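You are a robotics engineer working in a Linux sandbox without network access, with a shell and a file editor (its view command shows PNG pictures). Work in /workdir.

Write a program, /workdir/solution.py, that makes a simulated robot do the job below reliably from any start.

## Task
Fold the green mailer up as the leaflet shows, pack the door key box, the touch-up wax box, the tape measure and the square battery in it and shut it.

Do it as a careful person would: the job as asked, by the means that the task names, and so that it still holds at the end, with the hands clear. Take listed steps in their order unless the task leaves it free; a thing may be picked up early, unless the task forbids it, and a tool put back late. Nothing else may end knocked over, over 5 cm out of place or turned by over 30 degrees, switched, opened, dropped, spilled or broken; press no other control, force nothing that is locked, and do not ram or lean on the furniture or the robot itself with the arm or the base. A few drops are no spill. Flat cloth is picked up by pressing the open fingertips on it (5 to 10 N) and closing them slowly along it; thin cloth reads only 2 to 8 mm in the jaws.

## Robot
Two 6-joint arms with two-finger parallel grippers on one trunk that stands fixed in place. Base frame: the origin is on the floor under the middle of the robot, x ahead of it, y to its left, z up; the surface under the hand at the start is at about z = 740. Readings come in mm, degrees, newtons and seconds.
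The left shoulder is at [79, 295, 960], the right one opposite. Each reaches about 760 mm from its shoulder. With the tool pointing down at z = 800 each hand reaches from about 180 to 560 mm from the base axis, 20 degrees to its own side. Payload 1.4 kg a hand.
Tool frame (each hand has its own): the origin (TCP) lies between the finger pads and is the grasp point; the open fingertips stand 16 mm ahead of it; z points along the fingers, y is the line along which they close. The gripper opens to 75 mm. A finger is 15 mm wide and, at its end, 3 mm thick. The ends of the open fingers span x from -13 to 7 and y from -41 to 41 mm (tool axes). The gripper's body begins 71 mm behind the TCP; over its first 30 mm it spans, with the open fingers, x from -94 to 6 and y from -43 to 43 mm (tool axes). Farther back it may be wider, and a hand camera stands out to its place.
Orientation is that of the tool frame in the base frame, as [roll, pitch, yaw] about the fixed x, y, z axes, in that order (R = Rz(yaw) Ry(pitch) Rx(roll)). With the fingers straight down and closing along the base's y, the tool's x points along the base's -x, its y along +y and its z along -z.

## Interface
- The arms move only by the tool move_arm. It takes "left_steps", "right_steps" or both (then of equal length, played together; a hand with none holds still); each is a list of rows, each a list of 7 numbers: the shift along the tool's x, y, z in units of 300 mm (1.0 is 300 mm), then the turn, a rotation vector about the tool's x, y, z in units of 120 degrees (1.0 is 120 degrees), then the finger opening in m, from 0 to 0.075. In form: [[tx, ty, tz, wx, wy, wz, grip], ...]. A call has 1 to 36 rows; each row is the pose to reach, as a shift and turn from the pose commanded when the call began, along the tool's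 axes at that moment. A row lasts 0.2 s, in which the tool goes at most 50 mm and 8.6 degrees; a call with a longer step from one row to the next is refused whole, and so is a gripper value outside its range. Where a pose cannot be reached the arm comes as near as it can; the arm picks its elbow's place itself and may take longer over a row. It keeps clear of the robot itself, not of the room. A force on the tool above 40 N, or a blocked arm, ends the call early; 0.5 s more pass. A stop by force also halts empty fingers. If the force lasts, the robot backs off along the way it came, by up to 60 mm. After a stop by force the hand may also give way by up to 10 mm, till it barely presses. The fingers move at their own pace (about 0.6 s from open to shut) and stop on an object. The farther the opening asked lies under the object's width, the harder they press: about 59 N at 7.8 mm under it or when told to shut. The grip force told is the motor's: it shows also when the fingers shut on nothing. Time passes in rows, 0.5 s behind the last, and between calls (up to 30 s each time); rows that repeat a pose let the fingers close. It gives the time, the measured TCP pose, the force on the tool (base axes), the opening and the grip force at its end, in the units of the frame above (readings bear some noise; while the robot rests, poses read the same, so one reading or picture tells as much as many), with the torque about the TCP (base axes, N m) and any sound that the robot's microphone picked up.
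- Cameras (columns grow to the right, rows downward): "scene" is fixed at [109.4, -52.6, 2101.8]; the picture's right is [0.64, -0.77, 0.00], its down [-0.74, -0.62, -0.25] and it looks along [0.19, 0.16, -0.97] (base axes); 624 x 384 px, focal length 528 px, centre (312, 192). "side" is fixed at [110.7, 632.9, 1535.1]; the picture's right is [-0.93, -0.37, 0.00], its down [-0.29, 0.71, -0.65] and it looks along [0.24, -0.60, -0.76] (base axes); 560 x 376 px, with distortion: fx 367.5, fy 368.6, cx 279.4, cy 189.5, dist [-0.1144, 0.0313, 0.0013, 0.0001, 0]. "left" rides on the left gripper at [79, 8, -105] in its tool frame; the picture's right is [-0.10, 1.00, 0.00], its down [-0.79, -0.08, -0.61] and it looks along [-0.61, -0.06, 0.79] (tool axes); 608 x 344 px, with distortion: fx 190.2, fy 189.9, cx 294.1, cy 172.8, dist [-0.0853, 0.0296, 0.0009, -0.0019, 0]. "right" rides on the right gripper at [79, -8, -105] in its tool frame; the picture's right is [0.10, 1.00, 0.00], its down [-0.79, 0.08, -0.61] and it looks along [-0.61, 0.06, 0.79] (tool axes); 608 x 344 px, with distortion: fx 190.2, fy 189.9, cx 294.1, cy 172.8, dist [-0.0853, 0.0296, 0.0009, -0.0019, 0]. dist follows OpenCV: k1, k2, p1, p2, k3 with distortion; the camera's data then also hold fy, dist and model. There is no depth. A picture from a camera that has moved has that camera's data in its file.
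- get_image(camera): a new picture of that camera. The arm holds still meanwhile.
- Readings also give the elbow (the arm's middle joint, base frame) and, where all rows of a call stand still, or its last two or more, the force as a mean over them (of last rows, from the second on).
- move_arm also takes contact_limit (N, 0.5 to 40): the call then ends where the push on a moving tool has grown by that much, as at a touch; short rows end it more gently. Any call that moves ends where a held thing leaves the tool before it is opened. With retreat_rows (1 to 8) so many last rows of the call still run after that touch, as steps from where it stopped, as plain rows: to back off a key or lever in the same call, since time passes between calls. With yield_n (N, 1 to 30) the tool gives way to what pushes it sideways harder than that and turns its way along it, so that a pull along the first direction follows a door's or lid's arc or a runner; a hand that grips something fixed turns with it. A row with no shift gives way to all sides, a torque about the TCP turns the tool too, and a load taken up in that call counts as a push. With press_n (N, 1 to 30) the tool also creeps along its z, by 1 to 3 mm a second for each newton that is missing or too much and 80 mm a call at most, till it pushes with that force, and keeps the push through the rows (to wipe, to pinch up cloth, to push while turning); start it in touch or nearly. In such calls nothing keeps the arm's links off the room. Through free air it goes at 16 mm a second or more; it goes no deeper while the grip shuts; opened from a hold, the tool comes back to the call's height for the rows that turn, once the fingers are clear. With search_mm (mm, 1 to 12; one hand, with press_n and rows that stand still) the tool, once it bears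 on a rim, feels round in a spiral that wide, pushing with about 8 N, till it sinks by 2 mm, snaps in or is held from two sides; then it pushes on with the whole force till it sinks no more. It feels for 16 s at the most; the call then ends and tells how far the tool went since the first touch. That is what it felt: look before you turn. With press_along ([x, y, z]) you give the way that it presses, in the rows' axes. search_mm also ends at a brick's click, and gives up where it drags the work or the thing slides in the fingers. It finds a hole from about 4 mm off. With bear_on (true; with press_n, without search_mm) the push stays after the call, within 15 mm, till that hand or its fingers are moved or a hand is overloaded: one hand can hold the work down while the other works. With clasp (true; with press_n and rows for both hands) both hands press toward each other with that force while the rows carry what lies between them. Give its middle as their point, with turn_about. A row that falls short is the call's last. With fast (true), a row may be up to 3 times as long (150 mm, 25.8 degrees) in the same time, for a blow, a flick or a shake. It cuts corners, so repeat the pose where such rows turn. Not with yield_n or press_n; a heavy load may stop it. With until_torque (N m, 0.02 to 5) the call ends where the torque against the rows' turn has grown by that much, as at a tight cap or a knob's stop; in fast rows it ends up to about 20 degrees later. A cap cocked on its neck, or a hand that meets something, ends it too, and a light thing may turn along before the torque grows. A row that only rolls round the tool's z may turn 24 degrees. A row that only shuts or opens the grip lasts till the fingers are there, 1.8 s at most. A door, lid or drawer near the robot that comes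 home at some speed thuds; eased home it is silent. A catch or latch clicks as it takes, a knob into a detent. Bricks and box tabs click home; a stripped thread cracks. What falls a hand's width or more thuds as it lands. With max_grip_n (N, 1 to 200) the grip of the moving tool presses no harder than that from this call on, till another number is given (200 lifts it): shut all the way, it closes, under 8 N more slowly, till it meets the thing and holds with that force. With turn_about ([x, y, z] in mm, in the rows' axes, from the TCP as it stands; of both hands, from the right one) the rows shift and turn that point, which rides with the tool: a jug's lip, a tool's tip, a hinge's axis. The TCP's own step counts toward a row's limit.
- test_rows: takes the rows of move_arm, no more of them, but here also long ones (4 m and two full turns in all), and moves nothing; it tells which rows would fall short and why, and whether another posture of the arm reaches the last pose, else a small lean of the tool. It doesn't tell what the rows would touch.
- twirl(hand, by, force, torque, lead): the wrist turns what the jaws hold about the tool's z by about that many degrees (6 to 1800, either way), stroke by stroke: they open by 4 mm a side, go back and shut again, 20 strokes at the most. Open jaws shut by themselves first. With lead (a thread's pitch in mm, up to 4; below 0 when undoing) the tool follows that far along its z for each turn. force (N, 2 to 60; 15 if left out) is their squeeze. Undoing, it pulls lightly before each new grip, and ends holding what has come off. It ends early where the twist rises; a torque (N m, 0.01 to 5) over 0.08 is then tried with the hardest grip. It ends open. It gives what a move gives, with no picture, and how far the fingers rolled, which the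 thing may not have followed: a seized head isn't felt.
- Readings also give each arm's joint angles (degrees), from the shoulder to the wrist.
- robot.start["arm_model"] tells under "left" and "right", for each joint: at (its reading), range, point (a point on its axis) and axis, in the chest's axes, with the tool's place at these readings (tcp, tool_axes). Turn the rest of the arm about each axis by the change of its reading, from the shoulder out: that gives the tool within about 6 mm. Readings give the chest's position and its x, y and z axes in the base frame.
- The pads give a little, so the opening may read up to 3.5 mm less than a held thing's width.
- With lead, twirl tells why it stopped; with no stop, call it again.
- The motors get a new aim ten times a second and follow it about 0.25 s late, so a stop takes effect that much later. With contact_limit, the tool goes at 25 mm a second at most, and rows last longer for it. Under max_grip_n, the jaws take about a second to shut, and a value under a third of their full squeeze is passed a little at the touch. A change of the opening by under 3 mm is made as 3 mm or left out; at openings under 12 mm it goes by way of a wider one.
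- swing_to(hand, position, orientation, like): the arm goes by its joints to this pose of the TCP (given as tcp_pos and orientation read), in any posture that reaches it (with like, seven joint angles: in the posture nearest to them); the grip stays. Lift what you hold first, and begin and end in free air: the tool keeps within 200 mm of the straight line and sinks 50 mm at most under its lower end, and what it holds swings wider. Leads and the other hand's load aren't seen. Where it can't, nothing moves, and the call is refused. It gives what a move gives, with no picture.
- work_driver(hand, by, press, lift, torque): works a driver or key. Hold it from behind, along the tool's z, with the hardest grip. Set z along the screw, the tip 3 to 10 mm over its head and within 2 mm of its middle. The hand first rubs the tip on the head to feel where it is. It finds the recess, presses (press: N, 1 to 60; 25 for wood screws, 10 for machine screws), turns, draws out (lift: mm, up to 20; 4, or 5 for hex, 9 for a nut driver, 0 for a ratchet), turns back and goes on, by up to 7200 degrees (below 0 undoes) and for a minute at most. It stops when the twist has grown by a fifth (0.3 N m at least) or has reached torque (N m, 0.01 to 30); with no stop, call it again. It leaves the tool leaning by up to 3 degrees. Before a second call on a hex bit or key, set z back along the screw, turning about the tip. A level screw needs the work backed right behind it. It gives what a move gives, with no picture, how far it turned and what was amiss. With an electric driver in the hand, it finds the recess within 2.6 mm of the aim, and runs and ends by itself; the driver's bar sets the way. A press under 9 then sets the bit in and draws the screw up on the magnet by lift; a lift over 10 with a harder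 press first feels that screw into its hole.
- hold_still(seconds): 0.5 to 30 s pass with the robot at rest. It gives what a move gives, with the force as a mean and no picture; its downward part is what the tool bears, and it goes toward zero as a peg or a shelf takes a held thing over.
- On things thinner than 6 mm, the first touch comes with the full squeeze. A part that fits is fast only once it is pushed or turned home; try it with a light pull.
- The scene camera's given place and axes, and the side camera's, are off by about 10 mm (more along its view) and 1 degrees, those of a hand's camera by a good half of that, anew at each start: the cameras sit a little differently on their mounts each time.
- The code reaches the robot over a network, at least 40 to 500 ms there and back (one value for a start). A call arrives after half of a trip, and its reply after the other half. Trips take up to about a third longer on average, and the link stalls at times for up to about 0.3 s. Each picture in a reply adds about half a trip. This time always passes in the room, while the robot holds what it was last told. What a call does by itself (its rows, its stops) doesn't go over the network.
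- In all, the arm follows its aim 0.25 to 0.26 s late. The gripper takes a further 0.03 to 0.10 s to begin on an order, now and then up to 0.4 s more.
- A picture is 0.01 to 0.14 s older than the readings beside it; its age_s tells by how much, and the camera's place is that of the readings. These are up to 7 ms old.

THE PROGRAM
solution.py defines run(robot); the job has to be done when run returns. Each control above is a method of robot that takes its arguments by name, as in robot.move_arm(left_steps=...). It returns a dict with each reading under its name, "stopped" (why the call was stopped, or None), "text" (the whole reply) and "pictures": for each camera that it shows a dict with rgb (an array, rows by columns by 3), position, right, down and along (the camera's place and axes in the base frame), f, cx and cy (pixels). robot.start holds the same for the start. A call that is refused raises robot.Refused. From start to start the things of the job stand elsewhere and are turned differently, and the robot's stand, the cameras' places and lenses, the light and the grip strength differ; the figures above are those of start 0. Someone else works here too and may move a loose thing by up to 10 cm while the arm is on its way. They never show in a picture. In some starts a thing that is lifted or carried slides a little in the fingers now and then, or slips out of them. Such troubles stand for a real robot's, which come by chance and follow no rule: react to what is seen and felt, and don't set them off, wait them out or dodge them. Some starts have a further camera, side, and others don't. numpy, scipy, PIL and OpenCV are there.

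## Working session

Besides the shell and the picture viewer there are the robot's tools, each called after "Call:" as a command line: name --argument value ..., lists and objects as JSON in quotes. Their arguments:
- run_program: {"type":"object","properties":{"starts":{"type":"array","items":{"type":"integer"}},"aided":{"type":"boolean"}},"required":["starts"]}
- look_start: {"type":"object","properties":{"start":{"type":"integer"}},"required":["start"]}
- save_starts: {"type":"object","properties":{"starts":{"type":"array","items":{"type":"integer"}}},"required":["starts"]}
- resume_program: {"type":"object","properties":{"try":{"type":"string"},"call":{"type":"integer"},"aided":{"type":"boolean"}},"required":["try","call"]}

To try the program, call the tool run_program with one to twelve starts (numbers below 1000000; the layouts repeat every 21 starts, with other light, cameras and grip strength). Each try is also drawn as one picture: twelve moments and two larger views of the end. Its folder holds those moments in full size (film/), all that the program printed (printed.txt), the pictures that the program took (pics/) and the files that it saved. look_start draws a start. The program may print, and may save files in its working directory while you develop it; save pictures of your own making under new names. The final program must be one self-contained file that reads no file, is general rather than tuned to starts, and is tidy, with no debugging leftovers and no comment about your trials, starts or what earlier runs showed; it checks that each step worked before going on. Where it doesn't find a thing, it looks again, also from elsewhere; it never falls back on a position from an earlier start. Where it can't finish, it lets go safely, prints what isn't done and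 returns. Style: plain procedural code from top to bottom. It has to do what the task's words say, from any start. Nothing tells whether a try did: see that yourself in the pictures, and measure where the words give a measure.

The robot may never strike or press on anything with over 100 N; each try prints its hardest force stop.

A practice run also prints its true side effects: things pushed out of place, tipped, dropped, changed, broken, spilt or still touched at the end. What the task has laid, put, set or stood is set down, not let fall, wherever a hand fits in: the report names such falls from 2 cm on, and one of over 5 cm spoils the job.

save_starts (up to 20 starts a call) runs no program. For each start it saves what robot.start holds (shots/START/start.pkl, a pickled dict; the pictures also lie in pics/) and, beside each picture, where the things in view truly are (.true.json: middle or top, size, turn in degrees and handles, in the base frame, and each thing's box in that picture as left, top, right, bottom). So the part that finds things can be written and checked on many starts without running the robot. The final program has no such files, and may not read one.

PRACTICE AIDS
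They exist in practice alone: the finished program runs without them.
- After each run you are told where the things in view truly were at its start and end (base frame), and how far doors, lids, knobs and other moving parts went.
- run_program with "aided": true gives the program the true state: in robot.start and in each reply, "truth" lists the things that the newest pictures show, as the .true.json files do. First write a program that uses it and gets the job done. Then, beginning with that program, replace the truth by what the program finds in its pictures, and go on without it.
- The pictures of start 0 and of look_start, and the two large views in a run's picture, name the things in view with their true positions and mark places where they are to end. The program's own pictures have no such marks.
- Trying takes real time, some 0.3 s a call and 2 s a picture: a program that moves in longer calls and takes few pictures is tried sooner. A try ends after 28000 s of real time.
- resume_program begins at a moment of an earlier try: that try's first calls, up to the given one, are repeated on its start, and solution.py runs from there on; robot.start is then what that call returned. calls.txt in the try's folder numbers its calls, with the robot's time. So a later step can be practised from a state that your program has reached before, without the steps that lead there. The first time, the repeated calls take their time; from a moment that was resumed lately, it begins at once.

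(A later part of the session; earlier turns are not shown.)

```bash
cd /workdir; ls dev runs; wc -l dev/*.py
```

```text
dev:
act.py
base.py
cam.py
clear.py
dbg.py
e2.py
e3.py
e4.py
e5.py
e6.py
e7.py
e8.py
fit0.py
loc.py
mk.py
mk.sh
model.py
mont.py
pre.py
view.py
vis.py

runs:
003_start2
004_start13
005_start13
005_start2
006_start13
006_start16
006_start2
006_start5
007_start13
008_start13
009_start13
010_start13
011_start13
012_start13
013_start13
014_start13
015_start13
016_start13
017_start13
018_start13
019_start13
020_start11
  115 dev/act.py
  141 dev/base.py
   26 dev/cam.py
   20 dev/clear.py
   99 dev/dbg.py
   36 dev/e2.py
   14 dev/e3.py
   29 dev/e4.py
   27 dev/e5.py
   13 dev/e6.py
   16 dev/e7.py
   29 dev/e8.py
   42 dev/fit0.py
    8 dev/loc.py
    9 dev/mk.py
   59 dev/model.py
   13 dev/mont.py
    1 dev/pre.py
   58 dev/view.py
  226 dev/vis.py
  981 total
```

```bash
cd /workdir; cat dev/base.py dev/cam.py dev/model.py
```

```text
import numpy as np
import cv2
from scipy.spatial.transform import Rotation as Rot

HANDS = ('left', 'right')
X, Y, Z = np.eye(3)
LOWEST, HIGHEST = np.array([-148, -88, 2, -88, 2, -118]), np.array([173, 118, 175, 88, 178, 118])
S = {}


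def rot(axis, degrees):
    axis = np.asarray(axis, float)
    return Rot.from_rotvec(axis / np.linalg.norm(axis) * np.radians(degrees)).as_matrix()


def sin(degrees):
    return np.sin(np.radians(degrees))


def cos(degrees):
    return np.cos(np.radians(degrees))


def unit(v):
    v = np.asarray(v, float)
    return v / np.linalg.norm(v)


def frame(R, p):
    T = np.eye(4)
    T[:3, :3], T[:3, 3] = R, p
    return T


def inv(T):
    return frame(T[:3, :3].T, -T[:3, :3].T @ T[:3, 3])


def apply(T, points):
    return np.asarray(points, float) @ T[:3, :3].T + T[:3, 3]


def turn_of(R):
    return Rot.from_matrix(R[:3, :3]).as_rotvec(degrees=True)


def aim(z, x):
    z = unit(z)
    x = unit(np.asarray(x, float) - z * np.dot(x, z))
    return np.column_stack([x, np.cross(z, x), z])


def joints_for(hand, T):
    side = 1 if hand == 'left' else -1
    R = T[:3, :3]
    w = T[:3, 3] - 166.3 * R[:, 2] - 44.0 * R[:, 0] - [60, 300 * side, 960]
    az = np.arctan2(w[1], w[0])
    c, s = np.cos(az), np.sin(az)
    L = np.array([[c, s, 0], [-s, c, 0], [0, 0, 1]]) @ R
    swing = np.arcsin(np.clip(L[1, 2], -1, 1))
    pitch = np.arctan2(-L[2, 2], L[0, 2])
    roll = np.arctan2(L[1, 0], L[1, 1])
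    r = np.hypot(w[0], w[1]) - 20 - 74 * np.cos(pitch)
    h = w[2] + 74 * np.sin(pitch)
    d = np.hypot(r, h)
    bend = np.arccos(np.clip((d * d - 264.0 ** 2 - 252.2 ** 2) / (2 * 264.0 * 252.2), -1, 1))
    upper = np.arctan2(r, h) - np.arctan2(252.2 * np.sin(bend), 264.0 + 252.2 * np.cos(bend))
    q = np.degrees([-side * az, upper, bend, pitch - upper - bend, side * swing, -side * roll])
    q += [0, 0, 13.76, 76.24, 90, 0]
    margin = min(np.min(q - LOWEST), np.min(HIGHEST - q), (508 - d) / 2)
    return q, margin


def reading(hand):
    r = S['reply']
    return frame(Rot.from_euler('xyz', r[hand + '_orientation'], degrees=True).as_matrix(), r[hand + '_tcp_pos'])


def begin(robot):
    S['robot'], S['reply'] = robot, robot.start
    S['cmd'] = {h: reading(h) for h in HANDS}
    S['grip'] = {h: min(75.0, robot.start[h + '_gripper_width']) for h in HANDS}


def blend(A, B, s):
    w = Rot.from_matrix(A[:3, :3].T @ B[:3, :3]).as_rotvec()
    return frame(A[:3, :3] @ Rot.from_rotvec(w * s).as_matrix(), A[:3, 3] + s * (B[:3, 3] - A[:3, 3]))


def play(paths, grips=None, step=40.0, turn=8.0, rest=0, **options):
    """Move the hands through lists of commanded poses, both in step with each other."""
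    grips = grips or {}
    hands = list(paths)
    last = {h: S['cmd'][h] for h in hands}
    rows = {h: [] for h in hands}
    for k in range(max(len(p) for p in paths.values())):
        goal = {h: paths[h][min(k, len(paths[h]) - 1)] for h in hands}
        n = max(max(np.linalg.norm(goal[h][:3, 3] - last[h][:3, 3]) / step,
                    np.linalg.norm(turn_of(inv(last[h]) @ goal[h])) / turn) for h in hands)
        n = max(1, int(np.ceil(n)))
        for h in hands:
            rows[h] += [blend(last[h], goal[h], (i + 1) / n) for i in range(n)]
        last = goal
    for h in hands:
        rows[h] += [last[h]] * rest
        S['grip'][h] = grips.get(h, S['grip'][h])
    for first in range(0, len(rows[hands[0]]), 36):
        steps = {}
        for h in hands:
            moves = [inv(S['cmd'][h]) @ T for T in rows[h][first:first + 36]]
            steps[h + '_steps'] = [[*map(float, M[:3, 3] / 300), *map(float, turn_of(M) / 120), S['grip'][h] / 1000] for M in moves]
        S['reply'] = S['robot'].move_arm(**steps, **options)
        if S['reply']['stopped']:
            S['cmd'] = {h: reading(h) for h in HANDS}
            break
        for h in hands:
            S['cmd'][h] = rows[h][first:first + 36][-1]
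    return S['reply']['stopped']


def go(hand, *poses, grip=None, **options):
    return play({hand: list(poses) or [S['cmd'][hand]]}, {} if grip is None else {hand: grip}, **options)


def look(camera):
    reply = S['robot'].get_image(camera=camera)
    S['seen'] = reply
    return reply['pictures'][camera]


def pose_for(hand, q):
    side = 1 if hand == 'left' else -1
    A = rot(Z, -side * q[0])
    upper, fore, wrist = rot(Y, q[1]), rot(Y, q[1] + q[2] - 90), rot(Y, q[1] + q[2] + q[3] - 90)
    R = A @ wrist @ rot(Z, side * (q[4] - 90)) @ rot(X, -side * q[5]) @ np.array([[0, 0, 1], [0, 1, 0], [-1, 0, 0]])
    w = A @ (20 * X + upper @ [0, 0, 264.0] + fore @ [245.0, 0, 60.0] + wrist @ [74.0, 0, 0]) + [60, 300 * side, 960]
    return frame(R, w + 166.3 * R[:, 2] + 44.0 * R[:, 0])


def joint_reading(hand):
    return np.delete(S['reply'][hand + '_joint angles'], 2).astype(float)


def camera_frame(pic):
    along = unit(pic['along'])
    return frame(aim(along, pic['right']), pic['position'])


def project(pic, C, points):
    """Pixels and depths of points for a camera standing at the frame C."""
    q = (np.asarray(points, float) - C[:3, 3]) @ C[:3, :3]
    depth = q[..., 2]
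    x, y = q[..., 0] / np.maximum(depth, 1.0), q[..., 1] / np.maximum(depth, 1.0)
    k1, k2, p1, p2, k3 = pic['dist'] if pic.get('dist') is not None else (0, 0, 0, 0, 0)
    r2 = np.minimum(x * x + y * y, 4.0)
    k = 1 + r2 * (k1 + r2 * (k2 + r2 * k3))
    xd = x * k + 2 * p1 * x * y + p2 * (r2 + 2 * x * x)
    yd = y * k + p1 * (r2 + 2 * y * y) + 2 * p2 * x * y
    return np.stack([pic['f'] * xd + pic['cx'] - 0.5, pic.get('fy', pic['f']) * yd + pic['cy'] - 0.5], -1), depth


def sample(image, pixels):
    shape = pixels.shape[:-1]
    flat = np.clip(pixels.reshape(-1, 2), -5, 5000).astype(np.float32)
    pad = np.resize(flat, (-(-len(flat) // 512) * 512, 2)).reshape(-1, 512, 2)
    out = cv2.remap(image, pad, None, cv2.INTER_LINEAR, borderMode=cv2.BORDER_REPLICATE)
    return out.reshape(-1, *image.shape[2:])[:len(flat)].reshape(*shape, *image.shape[2:])


CARD = 2.9
TABLE = 740.0


def mirrored(points):
    return [(-u, v) for u, v in points[::-1]]


def flipped(points):
    return [(u, -v) for u, v in points[::-1]]


EAR = [(85, 57), (130, 57), (133, 60.5), (133, 95), (109, 108), (85, 110.5)]
WING = [(77, 113), (85, 115), (94, 119.5), (106, 130), (117, 144), (125, 159), (125, 192), (77, 209)]
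TUCK = [(71.5, 216.5), (71.5, 250), (70, 257), (66, 263), (60, 267), (53, 268)]
FRONT = [(0, -100.5), (5.5, -102), (9.5, -106), (11, -111.5), (85, -111.5), (85, -54)]
BACK = [(85, 54), (85, 111.7)]
BASE = [(88.3, -54), (88.3, 54)]
LID = [(77, 111.7), (77, 216.5)]
PANELS = {'base': (None, None, None, BASE + mirrored(BASE)),
          'front': ('base', (0, -54), -X, FRONT + mirrored(FRONT)[:-1]),
          'back': ('base', (0, 54), X, BACK + mirrored(BACK)),
          'lid': ('back', (0, 111.7), X, LID + mirrored(LID)),
          'tuck': ('lid', (0, 216.5), X, TUCK + mirrored(TUCK))}
for name, parent, hinge, shape in (('front ear', 'front', 85, flipped(EAR)), ('back ear', 'back', 85, EAR), ('wing', 'lid', 77, WING),
                                   ('outer', 'base', 88.3, [(88.3, -54.3), (146.3, -54.3), (146.3, 54.3), (88.3, 54.3)]),
                                   ('top', 'outer', 146.3, [(146.3, -51), (153.2, -51), (153.2, 51), (146.3, 51)]),
                                   ('inner', 'top', 153.2, [(153.2, -50.5), (207.5, -47.5), (207.5, 47.5), (153.2, 50.5)])):
    for side, word in ((1, 'right '), (-1, 'left ')):
        PANELS[word + name] = (parent if parent in PANELS else word + parent, (side * hinge, 0), -side * Y,
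                               shape if side > 0 else mirrored(shape))


def panel_frames(folds):
    """Where each panel's flat coordinates come to lie in the box frame at these fold angles."""
    frames = {'base': np.eye(4)}
    for name, (parent, hinge, axis, _) in PANELS.items():
        if parent:
            R, pivot = rot(axis, folds.get(name, 0.0)), np.array([*hinge, CARD / 2])
            frames[name] = frames[parent] @ frame(R, pivot - R @ pivot)
    return frames


def edge_samples(spacing=4.0):
    """Points along the cut edges of the flat blank: panel, place and outward normal."""
    names, points, normals = [], [], []
    shapes = [np.array(p[3], np.float32) for p in PANELS.values()]
    for name, shape in zip(PANELS, shapes):
        for a, b in zip(shape, np.roll(shape, -1, 0)):
            length = np.linalg.norm(b - a)
            normal = np.array([b[1] - a[1], a[0] - b[0]]) / length
            count = max(1, round(length / spacing))
            for s in (np.arange(count) + 0.5) / count:
                p = a + s * (b - a)
                if all(cv2.pointPolygonTest(other, tuple(map(float, p + normal)), False) < 0 for other in shapes):
                    names.append(name), points.append([*p, 0]), normals.append([*normal, 0])
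    return np.array(names), np.array(points), np.array(normals)
```

```bash
cd /workdir; cat dev/vis.py dev/dbg.py dev/act.py dev/e7.py dev/mk.py
```

```text
FINGER = np.array([(-47.1, 1.9, -35.2), (-16.1, -0.2, -0.7), (-3.3, -0.4, 12.8), (5.1, -0.4, 13.4), (8.4, 1.4, 14.5),
                   (7.9, 6.9, -13.9), (8.3, 21.7, -50.3), (11.3, 21.2, -61.0)])


def nudged(T, x):
    return frame(Rot.from_rotvec(x[3:6], degrees=True).as_matrix() @ T[:3, :3], T[:3, 3] + x[:3])


def solve(residuals, x, sigma, scale, rounds=4, centre=None):
    """Robust Gauss-Newton fit with a Gaussian prior. Gives the estimate and its covariance."""
    centre = np.zeros(len(x)) if centre is None else centre
    prior = 1 / np.asarray(sigma, float) ** 2
    for _ in range(rounds):
        r = residuals(x)
        J = np.array([(residuals(x + 0.01 * e) - r) / 0.01 for e in np.eye(len(x))]).T
        w = 1 / (scale ** 2 + r ** 2)
        cover = np.linalg.inv(J.T @ (J * w[:, None]) + np.diag(prior))
        x = x - cover @ (J.T @ (w * r) + prior * (x - centre))
    return x, cover


def normals_in_picture(pixels, ahead):
    t = ahead - pixels
    return np.stack([t[:, 1], -t[:, 0]], 1) / (np.linalg.norm(t, axis=1)[:, None] + 1e-9)


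def best_step(score, offsets, reach):
    k = np.clip(np.argmax(score * (1 - 0.3 * (offsets / reach) ** 2), 1), 1, len(offsets) - 2)
    i = np.arange(len(k))
    a, b, c = score[i, k - 1], score[i, k], score[i, k + 1]
    return offsets[k] + 0.5 * np.clip(0.5 * (a - c) / np.minimum(a - 2 * b + c, -1e-6), -1, 1), b


def fit_mount(hand, pics):
    """Find how the hand's camera sits, from the outlines of the open fingers in its pictures."""
    given = inv(pics[0]['tool']) @ camera_frame(pics[0])
    points, ahead = [], []
    for a, b, n in zip(FINGER, FINGER[1:], (8, 6, 1, 1, 7, 9, 5)):
        for side in (1, -1):
            for s in (np.arange(n) + 0.5) / n * 0.8 + 0.1:
                points.append((a + s * (b - a) + [0, 37.5, 0]) * [1, side, 1])
                ahead.append(points[-1] + side * unit(b - a) * [1, side, 1])
    rgb = cv2.GaussianBlur(np.mean([p['rgb'] for p in pics], 0).astype(np.float32), (0, 0), 0.7)
    light = rgb[..., 1] + 1.5 * np.maximum(0, rgb[..., 1] - (rgb[..., 0] + rgb[..., 2]) / 2)

    def outline(x):
        pixels = project(pics[0], nudged(given, x), points)[0]
        return pixels, normals_in_picture(pixels, project(pics[0], nudged(given, x), ahead)[0])

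    def contrast(x):
        pixels, n = outline(x)
        outside, inside = sample(light, pixels + 3 * n), sample(light, pixels - 3 * n)
        return np.minimum((outside - inside) / (outside + inside + 10), 0.25).mean()

    x = max((np.array([a, b, c, 0, 0, 0.0]) for a in range(-15, 16, 3) for b in range(-9, 10, 3) for c in range(-18, 19, 3)), key=contrast)
    for reach in (5, 3, 2, 2):
        pixels, n = outline(x)
        offsets = np.arange(-reach - 1, reach + 1.01, 0.5)
        profile = sample(light, pixels[:, None] + offsets[None, :, None] * n[:, None])
        shift, _ = best_step(profile[:, 4:] - profile[:, :-4], offsets[2:-2], 10 * reach)
        found = pixels + shift[:, None] * n
        x, _ = solve(lambda x: ((project(pics[0], nudged(given, x), points)[0] - found) * n).sum(1), x, [10] * 3 + [0.6] * 3, max(0.4, reach / 5))
    S['mount'][hand] = nudged(given, x)
    return np.median(np.abs(shift))


def own_fingers(pic):
    """Mask of what the gripper hides in its own camera's picture."""
    mask = np.zeros(pic['rgb'].shape[:2], np.float32)
    if pic['name'] in HANDS:
        finger = np.vstack([FINGER, [(11, 22, -68), (-40, 22, -68), (-80, 0, -50)]]) + [0, pic['width'] / 2, 0]
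        body = [(12, -45, -60), (12, 45, -60), (5, 52, -90), (-20, 52, -140), (-20, -52, -140), (5, -52, -90)]
        for shape in (finger, finger * [1, -1, 1], body):
            cv2.fillPoly(mask, [np.round(project(pic, S['mount'][pic['name']], shape)[0]).astype(np.int32)], 1)
    return cv2.dilate(mask, np.ones((9, 9)))


def green_share(pic):
    """How much of each pixel is green card, from 0 to 1."""
    rgb = pic['rgb'].astype(np.float32)
    g = (rgb[..., 1] - (rgb[..., 0] + rgb[..., 2]) / 2) / (rgb.sum(-1) + 15)
    smooth = cv2.blur(g, (5, 5))
    low = np.percentile(smooth, 25)
    card = smooth[smooth > low + 0.06]
    high = np.percentile(card, 50) if len(card) > 200 else low + 0.14
    return np.clip((g - low) / (high - low), 0, 1).astype(np.float32)


EDGE_PANEL, EDGE_POINT, EDGE_NORMAL = edge_samples()


def fit_flat(pic, C, sigma, reaches=(25, 16, 10, 6, 4, 3, 3), skip=()):
    """Refine the camera's frame C, given in the box frame, on the outline of the flat blank."""
    keep = ~((np.abs(np.abs(EDGE_POINT[:, 1]) - 55.5) < 3) & (np.abs(EDGE_POINT[:, 0]) < 136)) & ~np.isin(EDGE_PANEL, skip)
    P, N = EDGE_POINT[keep].copy(), EDGE_NORMAL[keep]
    P[:, 2] = np.where(((C[:3, 3] - P) * N).sum(1) > 0, 0, CARD)
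    green, hidden = green_share(pic), own_fingers(pic)
    size = np.array(green.shape[::-1])
    x = np.zeros(6)
    for reach in reaches:
        pixels, depth = project(pic, nudged(C, x), P)
        n = normals_in_picture(pixels, project(pic, nudged(C, x), P + np.cross(N, Z))[0])
        n *= np.sign(((project(pic, nudged(C, x), P + N)[0] - pixels) * n).sum(1))[:, None]
        offsets = np.arange(-reach - 3, reach + 3.01, 0.5)
        run = np.cumsum(sample(green, pixels[:, None] + offsets[None, :, None] * n[:, None]), 1)
        shift, strength = best_step((2 * run[:, 6:-6] - run[:, :-12] - run[:, 12:]) / 6, offsets[6:-6] + 0.25, reach)
        found = pixels + shift[:, None] * n
        ok = (strength > 0.4) & (depth > 20) & (found > 4).all(1) & (found < size - 5).all(1) & (sample(hidden, found) < 0.01)
        miss = lambda x: ((project(pic, nudged(C, x), P[ok])[0] - found[ok]) * n[ok]).sum(1)
        x, cover = solve(miss, x, sigma, max(0.7, reach / 4))
    return nudged(C, x), cover, int((np.abs(miss(x)) < 1.0).sum())


def gravity_share(q):
    upper, fore = np.sin(np.radians([q[1], q[1] + q[2] - 13.76]))
    return upper + 0.57 * fore - 1.3, fore - 0.85


def joint_error(q, e):
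    shoulder, elbow = gravity_share(q)
    return e[:6] + np.array([0, e[9] * shoulder, e[10] * elbow, 0, 0, 0])


def true_pose(hand, q, e=None):
    e = S['error'][hand] if e is None else e
    T = pose_for(hand, q + joint_error(q, e))
    T[:3, 3] += e[6:9]
    return T @ nudged(np.eye(4), e[11:17])


def joints_to_read(hand, T):
    e = S['error'][hand]
    T = T @ inv(nudged(np.eye(4), e[11:17]))
    T[:3, 3] -= e[6:9]
    q = joints_for(hand, T)[0]
    return q - joint_error(q - e[:6], e)


def where(hand):
    return true_pose(hand, joints_for(hand, reading(hand))[0])


def photo(camera):
    pic = dict(look(camera), name=camera)
    if camera in HANDS:
        pic.update(tool=reading(camera), width=S['reply'][camera + '_gripper_width'], q=joints_for(camera, reading(camera))[0])
    return pic


ERROR_SIGMA = np.array([1.0, 2, 2.5, 3, 2, 1.5, 4, 4, 4, 1.0, 1.5, 0.7, 0.5, 0.7, 0.3, 0.3, 0.3])


def box_frame(x):
    return frame(rot(Z, x[2]), [x[0], x[1], TABLE])


def fit_arms():
    """Fit the joint errors of both arms and the blank's places to all sightings so far."""
    count = len(ERROR_SIGMA)

    def residuals(x):
        out = []
        for hand, q, place, C, weight in S['sightings']:
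            e = x[count * HANDS.index(hand):][:count]
            D = inv(box_frame(x[2 * count + 3 * place:])) @ true_pose(hand, q, e) @ S['mount'][hand]
            out.append(weight @ np.r_[D[:3, 3] - C[:3, 3], turn_of(D @ inv(C))])
        return np.concatenate(out)

    x = np.r_[S['error']['left'], S['error']['right'], np.ravel(S['places'])]
    centre = np.r_[np.zeros(2 * count), np.ravel(S['places'])]
    x, _ = solve(residuals, x, np.r_[ERROR_SIGMA, ERROR_SIGMA, [100] * 3 * len(S['places'])], 1.5, 5, centre)
    S['error'] = {'left': x[:count], 'right': x[count:2 * count]}
    S['places'] = list(x[2 * count:].reshape(-1, 3))
    S['box'] = box_frame(S['places'][-1])
    return residuals(x)


def sight_blank(pic, **options):
    hand = pic['name']
    guess = inv(S['box']) @ true_pose(hand, pic['q']) @ S['mount'][hand]
    C, cover, hits = fit_flat(pic, guess, [30] * 3 + [8] * 3, **options)
    if hits >= 60:
        lever = np.eye(6)
        lever[:3, 3:] = -np.radians(np.cross(np.eye(3), C[:3, 3] - (C @ inv(S['mount'][hand]))[:3, 3])).T * -1
        noise = lever @ np.diag([0.8] * 3 + [0.2] * 3) ** 2 @ lever.T
        S['sightings'].append((hand, pic['q'], len(S['places']) - 1, C, np.linalg.inv(np.linalg.cholesky(4 * cover + noise))))
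    return hits


def drive(paths, grips=None, step=25.0, turn=5.0, rest=0, **options):
    """Take the true hands through lists of poses, making up for joint errors and joint friction."""
    hands = list(paths)
    last = {h: S['goal'][h] for h in hands}
    state = {h: joints_for(h, reading(h))[0] for h in hands}
    lead = {h: joints_for(h, S['cmd'][h])[0] - state[h] for h in hands}
    rows = {h: [] for h in hands}
    for k in range(max(len(p) for p in paths.values())):
        goal = {h: paths[h][min(k, len(paths[h]) - 1)] for h in hands}
        n = max(max(np.linalg.norm(goal[h][:3, 3] - last[h][:3, 3]) / step,
                    np.linalg.norm(turn_of(inv(last[h]) @ goal[h])) / turn) for h in hands)
        n = max(1, int(np.ceil(n)))
        for h in hands:
            for i in range(n):
                q = joints_to_read(h, blend(last[h], goal[h], (i + 1) / n))
                friction = np.array([0.3, np.clip(1.15 + 0.9 * gravity_share(q)[0], 0.8, 1.4), 0.65, 0.68, 0.7, 0.76])
                moving = np.abs(q - state[h]) > 0.08
                lead[h] = np.where(moving, friction * np.sign(q - state[h]), np.clip(lead[h], -friction, friction))
                state[h] = np.where(moving, q, state[h])
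                rows[h].append(pose_for(h, np.clip(state[h] + lead[h], LOWEST + 1, HIGHEST - 1)))
        last = goal
    stopped = play(rows, grips, step=48.0, turn=8.4, rest=rest, **options)
    S['goal'].update({h: where(h) for h in HANDS} if stopped else last)
    return stopped


def move(hand, *poses, grip=None, **options):
    return drive({hand: list(poses) or [S['goal'][hand]]}, {} if grip is None else {hand: grip}, **options)


def start_up(robot):
    begin(robot)
    S['error'] = {h: np.zeros(len(ERROR_SIGMA)) for h in HANDS}
    S['goal'] = {h: reading(h) for h in HANDS}
    S['mount'], S['sightings'] = {}, []

import pickle, re
np.set_printoptions(precision=1, suppress=True, linewidth=200)
DOWN = np.diag([-1., 1, -1])
LOG = []
def truth():
    return {t['name'].replace('green mailer ', ''): t for t in S.get('seen', S['reply']).get('truth', [])}
def true_box(r=None):
    t = {t['name']: t for t in (r or S['reply'])['truth']}['green mailer']
    return frame(rot(Z, t['yaw']), [t['centre'][0], t['centre'][1], 740.0])
def short(n):
    return ''.join(w[0] for w in n.split()).upper() if ' ' in n else n
def angles(r=None):
    r = r or S['reply']
    out = []
    for t in r.get('truth', []):
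        if t['name'] == 'green mailer': out.append('box(%d,%d,%d;%d,%d)' % (*(np.array(t['centre']) - [0, 0, 741]), t['yaw'], t['tilt']))
    return ' '.join(out + sorted('%s=%.0f' % (short(t['name'][13:]), t['now']) for t in r.get('truth', []) if 'now' in t and abs(t['now']) > 0.9))
def show(tag, *hands):
    r = S['reply']
    for h in hands:
        T = reading(h); C = S['cmd'][h]
        print(tag, h[0], 't%.1f' % r['clock'], 'p', T[:3, 3], 'p-cmd', T[:3, 3] - C[:3, 3], 'rot', C[:3, :3] @ turn_of(inv(C) @ T), 'F', np.array(r[h + '_ft_force']), 'w', r[h + '_gripper_width'], r['stopped'] or '')
def snap(cam, tag=''):
    p = look(cam)
    LOG.append({'tag': tag, 'cam': cam, 'pic': p, 'reply': {k: v for k, v in S['reply'].items() if k != 'pictures'}, 'truth': S['seen'].get('truth'), 'cmd': dict(S['cmd'])})
    pickle.dump(LOG, open('log.pkl', 'wb'))
    return p

def tool(tip, z, x, offset=(0, 0, 16)):
    """pose in the world for a tip given in the box frame"""
    R = aim(z, x)
    return S['box'] @ frame(R, np.asarray(tip, float) - R @ offset)
def tip(h, offset=(0, 0, 16)):
    return apply(inv(S['box']) @ where(h), offset)
def tell(tag, *hands):
    r = S['reply']
    for h in hands:
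        G = apply(inv(S['box']) @ S['goal'][h], [0, 0, 16])
        print(tag, h[0], 't%.0f' % r['clock'], 'tip', tip(h), 'goal', G, 'F', np.array(r[h + '_ft_force']) @ S['box'][:3, :3], 'w', r[h + '_gripper_width'], r['stopped'] or '', r.get('sound') or '')
def calibrate():
    t = {t['name']: t for t in S['reply']['truth']}['green mailer']
    S['places'] = [np.array([t['centre'][0], t['centre'][1], t['yaw']])]
    S['box'] = box_frame(S['places'][0])
    c = S['box'][:3, 3]
    park = {'left': frame(DOWN, [300, 330, 900]), 'right': frame(DOWN, [300, -330, 900])}
    drive({h: [park[h]] for h in HANDS}, step=35, turn=6)
    for h in HANDS:
        s = 1 if h == 'left' else -1
        pics = []
        for d, z, x in (([20, 60 * s, 100], [0, 0, -1], [-1, 0, 0]), ([0, -30 * s, 60], [0, -0.4 * s, -1], [-1, 0, 0]), ([20, 70 * s, 60], [0.1, -0.3 * s, -1], [0, s, 0]), ([-50, 20 * s, 60], [0.4, 0, -1], [-1, 0.5 * s, 0])):
            move(h, frame(aim(z, x), c + d), rest=1, step=35, turn=6)
            pics.append(photo(h))
        print('mount', fit_mount(h, pics), S['mount'][h][:3, 3], [sight_blank(p) for p in pics])
        move(h, park[h], step=35, turn=6)
    r = fit_arms()
    print('res', np.abs(r).max(), np.std(r), S['places'], S['error'])
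def save_state():
    print('STATE', repr({k: S[k] for k in ('places',)}))
    pickle.dump({k: v for k, v in S.items() if k not in ('robot', 'reply', 'seen')}, open('state_%d.pkl' % S['reply']['clock'], 'wb'))
def test(h, *poses):
    rows = [inv(S['cmd'][h]) @ T for T in poses]
    r = S['robot'].test_rows(**{h + '_steps': [[*map(float, M[:3, 3] / 300), *map(float, turn_of(M) / 120), S['grip'][h] / 1000] for M in rows]})
    return r
import copy, base64, zlib
CK = {}
class Counter:
    def __init__(s, robot, n=0): s.robot, s.n, s.start, s.Refused = robot, n, robot.start, robot.Refused
    def __getattr__(s, name):
        def f(**k):
            s.n += 1
            return getattr(s.robot, name)(**k)
        return f
def ckpt(name):
    CK[name] = (S['robot'].n, copy.deepcopy({k: v for k, v in S.items() if k not in ('robot', 'reply', 'seen')}))
    pickle.dump(CK, open('ckpt.pkl', 'wb'))
    print('CKPT', name, S['robot'].n)
def resume(robot):
    start_up(Counter(robot))
    if 'SAVED' in globals():
        name, n, st = pickle.loads(zlib.decompress(base64.b64decode(SAVED)))
        S.update(st); S['robot'].n = n
        return name
def true_angle(name):
    for t in S['reply']['truth']:
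        if t['name'] == 'green mailer ' + name: return t['now']
def truth_pose():
    loc = {'front wall': (0, -54), 'back wall': (0, 54), 'right outer wall': (88.3, 0), 'left outer wall': (-88.3, 0)}
    t = {t['name']: t for t in S['reply']['truth']}['green mailer']
    return np.array([t['centre'][0], t['centre'][1], t['yaw']])
def follow_truth():
    """shift the believed box by what the truth has moved since the first call"""
    if 'truth0' not in S: S['truth0'] = (truth_pose(), S['places'][-1].copy())
    return box_frame(S['truth0'][1] + truth_pose() - S['truth0'][0])
def locate(*a, **k):
    S['box'] = follow_truth()
def state(tag, *hands):
    r = S['reply']
    print(tag, *['%s%s w%.0f F%s' % (h[0], tip(h, (2, 0, 13.5)).round().astype(int), r[h + '_gripper_width'], (np.array(r[h + '_ft_force']) @ S['box'][:3, :3]).round().astype(int)) for h in hands], angles(), (r['stopped'] or '')[:60], r.get('sound') or '', *['SHORT ' + x[:75] for x in re.findall(r'row \d+: ([^)]*short[^)]*)', r['text'].replace(' (1 is at the shoulder)', ''))[:1]])


def other(hand):
    return HANDS[1 - HANDS.index(hand)]


def side_of(hand):
    return 1 if hand == 'left' else -1


def width(hand):
    return S['reply'][hand + '_gripper_width']


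def pose(point, z, x, jaw=(0, 0, 0), box=None):
    """The hand's pose with a fingertip at this point of the box frame; jaw leads from the middle of the tips to that tip."""
    R = aim(z, x)
    offset = [2, np.sign(R[:, 1] @ jaw) * np.linalg.norm(jaw), 13.5]
    return (S['box'] if box is None else box) @ frame(R, np.asarray(point, float) - R @ offset)


def shifted(T, by):
    return frame(T[:3, :3], T[:3, 3] + by)


def upright(hand, point, lean=15):
    return pose(point, [0, -side_of(hand) * sin(lean), -cos(lean)], -X, box=np.eye(4))


def rest_pose(hand):
    return upright(hand, [320, 300 * side_of(hand), 880], 0)


def wrapped(degrees):
    return (degrees + 180) % 360 - 180


def place_of(box):
    return np.array([box[0, 3], box[1, 3], np.degrees(np.arctan2(box[1, 0], box[0, 0]))])


def drag_blank(goal, limit):
    """Slide the flat blank toward the goal under one fingertip of each hand, by 50 degrees at most."""
    start = place_of(S['box'])
    turn = wrapped(goal[2] - start[2])
    share = min(1.0, 50 / max(abs(turn), 1))
    boxes = []
    for s in np.linspace(0, share, 7):
        box = box_frame(start + s * np.r_[goal[:2] - start[:2], turn])
        box[0, 3] -= max(0, apply(box, EDGE_POINT)[:, 0].max() - limit)
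        boxes.append(box)
    boxes[0] = S['box']
    spots = np.array([(u, v, CARD) for u in range(-180, 181, 20) for v in range(-90, 251, 20)], float)
    inside = [any(cv2.pointPolygonTest(np.array(p[3], np.float32), (u, v), False) >= 0 for p in PANELS.values()) for u, v, _ in spots]
    spots = spots[inside & (np.linalg.norm(spots[:, None] - EDGE_POINT, axis=2).min(1) > 14)]
    tracks = np.stack([apply(box, spots) for box in boxes], 1)
    paths = {}
    for h in HANDS:
        liked = [np.clip(limit - 240, 330, 400), tracks[:, :, 1].mean() + 110 * side_of(h)]
        track = tracks[np.argmin((((tracks[:, :, :2] - liked) * [1, 1.3]) ** 2).sum(2).max(1))]
        paths[h] = [upright(h, p) for p in track]
    drive({h: [shifted(paths[h][0], 70 * Z), shifted(paths[h][0], 25 * Z)] for h in HANDS}, {h: 0 for h in HANDS})
    drive({h: [shifted(T, -14 * Z) for T in paths[h]] for h in HANDS}, step=7)
    drive({h: [shifted(paths[h][-1], 15 * Z)] for h in HANDS}, step=5)
    drive({h: [shifted(paths[h][-1], 70 * Z)] for h in HANDS})
    S['box'] = boxes[-1]


def across(v, z, lean, jaw=0.0, x=20):
    """A pose for the blank lying crosswise: x mm beyond its middle, the fingers leaning toward the lid."""
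    near = -np.sign(S['box'][0, 0])
    return pose([-near * x, v, z], [0, sin(lean), -cos(lean)], near * X, jaw * Y)


def on_front(angle, radius=30, z=-4):
    return across(-54 - radius * cos(angle), CARD / 2 + z + radius * sin(angle), 90 - angle)


def lift_front_edge(hand):
    """Pinch the front wall between its edge and the base and roll the hand, so that the edge stays raised."""
    move(hand, across(-42, 60, 2.5, 37.5, 28), across(-42, 25, 2.5, 37.5, 28), grip=75, max_grip_n=200)
    move(hand, across(-42, -38, 2.5, 37.5, 28), step=6, rest=1); state('press', hand)
    move(hand, grip=0, max_grip_n=12, rest=3); state('shut', hand)
    if width(hand) < 45:
        return
    jaw = width(hand) / 2
    move(hand, across(-42, -38, -22, jaw, 28), turn=3, rest=15); state('rolled', hand)
    move(hand, across(-42, -10, -22, jaw, 28), step=8)
    move(hand, grip=75, rest=1)
    move(hand, across(-42, 30, -22, 37.5, 28), step=10, max_grip_n=200); state('off', hand)


def fold_long_walls(hand):
    back = other(hand)
    move(hand, across(-90, 70, 10), across(-150, 40, 60, -17), across(-130, 15, 60, -17), grip=34)
    move(hand, across(-122, 2, 60, -17), across(-92, 2, 60, -17), step=5, rest=1); state('under', hand)
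    move(hand, on_front(30, 38, 0), grip=0, rest=3); state('grip', hand)
    move(hand, *[on_front(a, 36) for a in range(35, 116, 10)], rest=2); state('115', hand)
    drive({hand: [on_front(a, 36, 0) for a in range(105, 30, -10)], back: [across(310, 60, -30, 0)] * 4 + [across(310, 30, -60, 0)]}, {back: 0}, rest=1); state('tilt', hand, back)
    snap(back)
    move(back, across(250, 8, -60), step=10); state('under lid', back)
    move(hand, *[on_front(a, 36) for a in range(45, 116, 10)], rest=1); state('115', hand)
    ckpt('w4')
    tip = lambda a, lean: across(-54 - 36 * cos(a) - 3 * sin(a), 36 * sin(a) - 3 * cos(a), lean, -20)
    move(hand, tip(115, -15), grip=40, step=8); state('opened', hand)
    move(hand, tip(130, 0), tip(150, 15), across(-15, -5, 30, -20), across(-15, -32, 35, -20), step=6, turn=3, rest=1); state('flat', hand)
    snap(back)
    for r, a, lean in ((196, 15, 60), (180, 30, 60), (150, 45, 60), (110, 60, 60), (70, 72, 60), (45, 85, 55), (45, 105, 45), (45, 125, 30)):
        move(back, across(54 + r * cos(a), 1.5 + r * sin(a), -lean), step=12); state('r%d a%d' % (r, a), back)
    snap('side')
    move(hand, across(-15, 10, 35, -20), across(-60, 55, 45, -20), across(-170, 110, 45, -20), step=15); state('left', hand)
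    move(back, across(14, 22, -20), across(5, 2, -10), step=6, turn=3, rest=3); state('pressed', back)
    snap('side')
    move(back, across(14, 25, -20), across(45, 45, -35), across(110, 55, -45), step=10); state('done', back)
    snap('side')

def run(robot):
    at = resume(robot)
    if at == 'cal':
        locate()
        for i in range(3):
            drag_blank(np.array([375, 60, 180]), 680); state('dragged'); locate()
            if np.abs(wrapped(place_of(S['box']) - [375, 60, 180])).max() < 8: break
        drive({h: [rest_pose(h)] for h in HANDS})
        ckpt('placed')
    snap('left')
    lift_front_edge('left')
    locate()
    ckpt('lifted')
    fold_long_walls('left')
    ckpt('walls')
import sys, pickle, base64, zlib, glob, py_compile
src = ''.join(open('/workdir/dev/%s.py' % f).read() for f in sys.argv[1].split())
if len(sys.argv) > 2:
    d = glob.glob('/workdir/runs/%s*' % sys.argv[2])[0]
    n, st = pickle.load(open(d + '/ckpt.pkl', 'rb'))[sys.argv[3]]
    src += '\nSAVED = %r\n' % base64.b64encode(zlib.compress(pickle.dumps((sys.argv[3], n, st))))
    print('resume', d.split('/')[-1], n)
open('/workdir/solution.py', 'w').write(src)
py_compile.compile('/workdir/solution.py', doraise=True)
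```

Call:
resume_program --try "020_start11" --call 19 --aided true

```text
start 11: the program ran to its end; ended at 163 s after 46 calls; force stops 0; side effects: none; picture: runs/021_start11/film.png
truly, at the start (base frame, mm): green mailer middle [469.0, 137.0, 741.0], turned 179.0 degrees; door key box middle [395.0, 387.0, 748.0], turned 0.0 degrees; green mailer inside top [469.0, 133.0, 743.0], turned 179.0 degrees; touch-up wax box middle [521.0, 399.0, 748.0], turned 165.0 degrees; tape measure middle [532.0, -152.0, 748.0], turned 99.0 degrees; square battery middle [340.0, -327.0, 748.0], turned -6.0 degrees; green mailer right front ear middle [362.0, 221.0, 741.0], turned to -0.0 degrees (shut 90.0, open 0.0); green mailer right inner wall middle [287.0, 140.0, 741.0], turned to 0.0 degrees (shut 90.0, open 0.0); green mailer right wall top middle [319.0, 140.0, 741.0], turned to 0.0 degrees (shut 90.0, open 0.0); green mailer right outer wall middle [351.0, 139.0, 741.0], turned to 0.0 degrees (shut 90.0, open 0.0); green mailer front wall middle [471.0, 219.0, 741.0], turned to -0.0 degrees (shut 90.0, open 0.0); green mailer right back ear middle [358.0, 57.0, 741.0], turned to 0.0 degrees (shut 90.0, open 0.0); green mailer back wall middle [467.0, 53.0, 741.0], turned to 0.0 degrees (shut 90.0, open 0.0); green mailer left front ear middle [579.0, 216.0, 741.0], turned to -0.0 degrees (shut 90.0, open 0.0); green mailer right lid wing middle [367.0, -26.0, 742.0], turned to -0.0 degrees (shut 90.0, open 0.0); green mailer left outer wall middle [586.0, 134.0, 741.0], turned to -0.0 degrees (shut 90.0, open 0.0)
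truly, at the end (base frame, mm): green mailer middle [392.0, 21.0, 742.0], turned 171.0 degrees; door key box middle [395.0, 387.0, 748.0], turned 0.0 degrees; green mailer inside top [391.0, 17.0, 743.0], turned 171.0 degrees; touch-up wax box middle [521.0, 399.0, 748.0], turned 165.0 degrees; tape measure middle [533.0, -155.0, 748.0], turned 103.0 degrees; square battery middle [340.0, -327.0, 748.0], turned -6.0 degrees; green mailer back wall middle [379.0, -61.0, 742.0], turned to -0.0 degrees (shut 90.0, open 0.0); green mailer left back ear middle [486.0, -77.0, 742.0], turned to 0.2 degrees (shut 90.0, open 0.0); green mailer lid middle [366.0, -142.0, 742.0], turned to -0.0 degrees (shut 90.0, open 0.0); green mailer left outer wall middle [508.0, 2.0, 742.0], turned to 0.0 degrees (shut 90.0, open 0.0); green mailer left lid wing middle [463.0, -158.0, 742.0], turned to 0.1 degrees (shut 90.0, open 0.0); green mailer front wall middle [403.0, 89.0, 766.0], turned to 58.6 degrees (shut 90.0, open 0.0); green mailer left wall top middle [540.0, -3.0, 742.0], turned to 0.0 degrees (shut 90.0, open 0.0); green mailer right back ear middle [272.0, -43.0, 742.0], turned to 0.1 degrees (shut 90.0, open 0.0); green mailer left front ear middle [510.0, 71.0, 765.0], turned to 0.0 degrees (shut 90.0, open 0.0); green mailer left inner wall middle [571.0, -8.0, 742.0], turned to 0.0 degrees (shut 90.0, open 0.0)
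truly, parts that move: green mailer right front ear turns from 90 (shut) to 0 (open) degrees: -0 at the start, -0 to -0 on the way, 0 at the end; green mailer right inner wall turns from 90 (shut) to 0 (open) degrees: 0 at the start, 0 to 0 on the way, -0 at the end; green mailer right wall top turns from 90 (shut) to 0 (open) degrees: 0 at the start, 0 to 0 on the way, -0 at the end; green mailer right outer wall turns from 90 (shut) to 0 (open) degrees: 0 at the start, 0 to 0.2 on the way, 0 at the end; green mailer front wall turns from 90 (shut) to 0 (open) degrees: -0 at the start, -0 to 110.3 on the way, 58.6 at the end; green mailer right back ear turns from 90 (shut) to 0 (open) degrees: 0 at the start, 0 to 0.1 on the way, 0.1 at the end; green mailer back wall turns from 90 (shut) to 0 (open) degrees: 0 at the start, -0.1 to 1.3 on the way, -0 at the end; green mailer left front ear turns from 90 (shut) to 0 (open) degrees: -0 at the start, -0 to -0 on the way, 0 at the end
dragged box(416,80,1;174,0)  
dragged box(405,72,1;174,0)  
dragged box(402,71,1;174,0)  
CKPT placed 32
press l[-29 -81   2] w74 F[ 6 -1 21] box(402,71,1;174,0)  
shut l[-28 -82   2] w63 F[ 1 -3 24] box(403,72,0;174,0)  
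rolled l[-33 -69   4] w0 F[ 5 -1 11] box(405,81,1;175,0) FW=6  
off l[-29 -79  41] w75 F[-1  1 -3] box(403,71,1;174,0) FW=6  
CKPT lifted 40
under l[-20 -85  19] w34 F[-6 -5 -2] box(399,57,1;174,0) FW=6  
grip l[-20 -83  26] w2 F[-1  0 -3] box(397,51,2;174,1) BW=1 FW=22  
115 l[-20 -26  51] w2 F[6 0 8] box(397,58,0;173,0) FW=110  
tilt l[-22 -83  31] w2 F[8 3 4] r[-19 311  29] w0 F[ 4 -3  3] box(399,54,1;173,0) FW=33  
under lid r[-18 250   5] w0 F[0 0 2] box(399,54,1;173,0) FW=33  
115 l[-21 -27  51] w2 F[11 -2  8] box(399,60,0;173,0) FW=110  
CKPT w4 48
opened l[-19 -25  30] w40 F[-11   4   0] box(394,26,1;171,0) FW=60  
flat l[-20  -3  15] w40 F[ 2 -6 17] box(393,21,1;171,0) FW=59  
r196 a15 r[-20 243  48] w0 F[-5  1 -3] box(393,21,1;171,0) FW=59  
r180 a30 r[-20 210  90] w0 F[-6  1 -3] box(393,21,1;171,0) FW=59  
r150 a45 r[-18 160 104] w0 F[-7  1 -3] box(393,21,1;171,0) FW=59  
r110 a60 r[-18 109  97] w0 F[5 2 3] box(393,21,1;171,0) FW=59  
r70 a72 r[-18  76  68] w0 F[5 3 3] box(393,21,1;171,0) FW=59  
r45 a85 r[-19  58  49] w0 F[5 4 3] box(393,21,1;171,0) FW=59  
r45 a105 r[-21  39  47] w0 F[5 3 2] box(393,21,1;171,0) FW=59  
r45 a125 r[-22  24  41] w0 F[6 5 2] box(393,21,1;171,0) FW=59  
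left l[ -22 -156  125] w40 F[7 4 0] box(393,21,1;171,0) FW=59  
pressed r[-21   6   3] w0 F[8 9 1] box(392,21,0;171,0) FW=59  
done r[-20 113  49] w0 F[-6 -3 -3] box(392,21,1;171,0) FW=59  
CKPT walls 65
```

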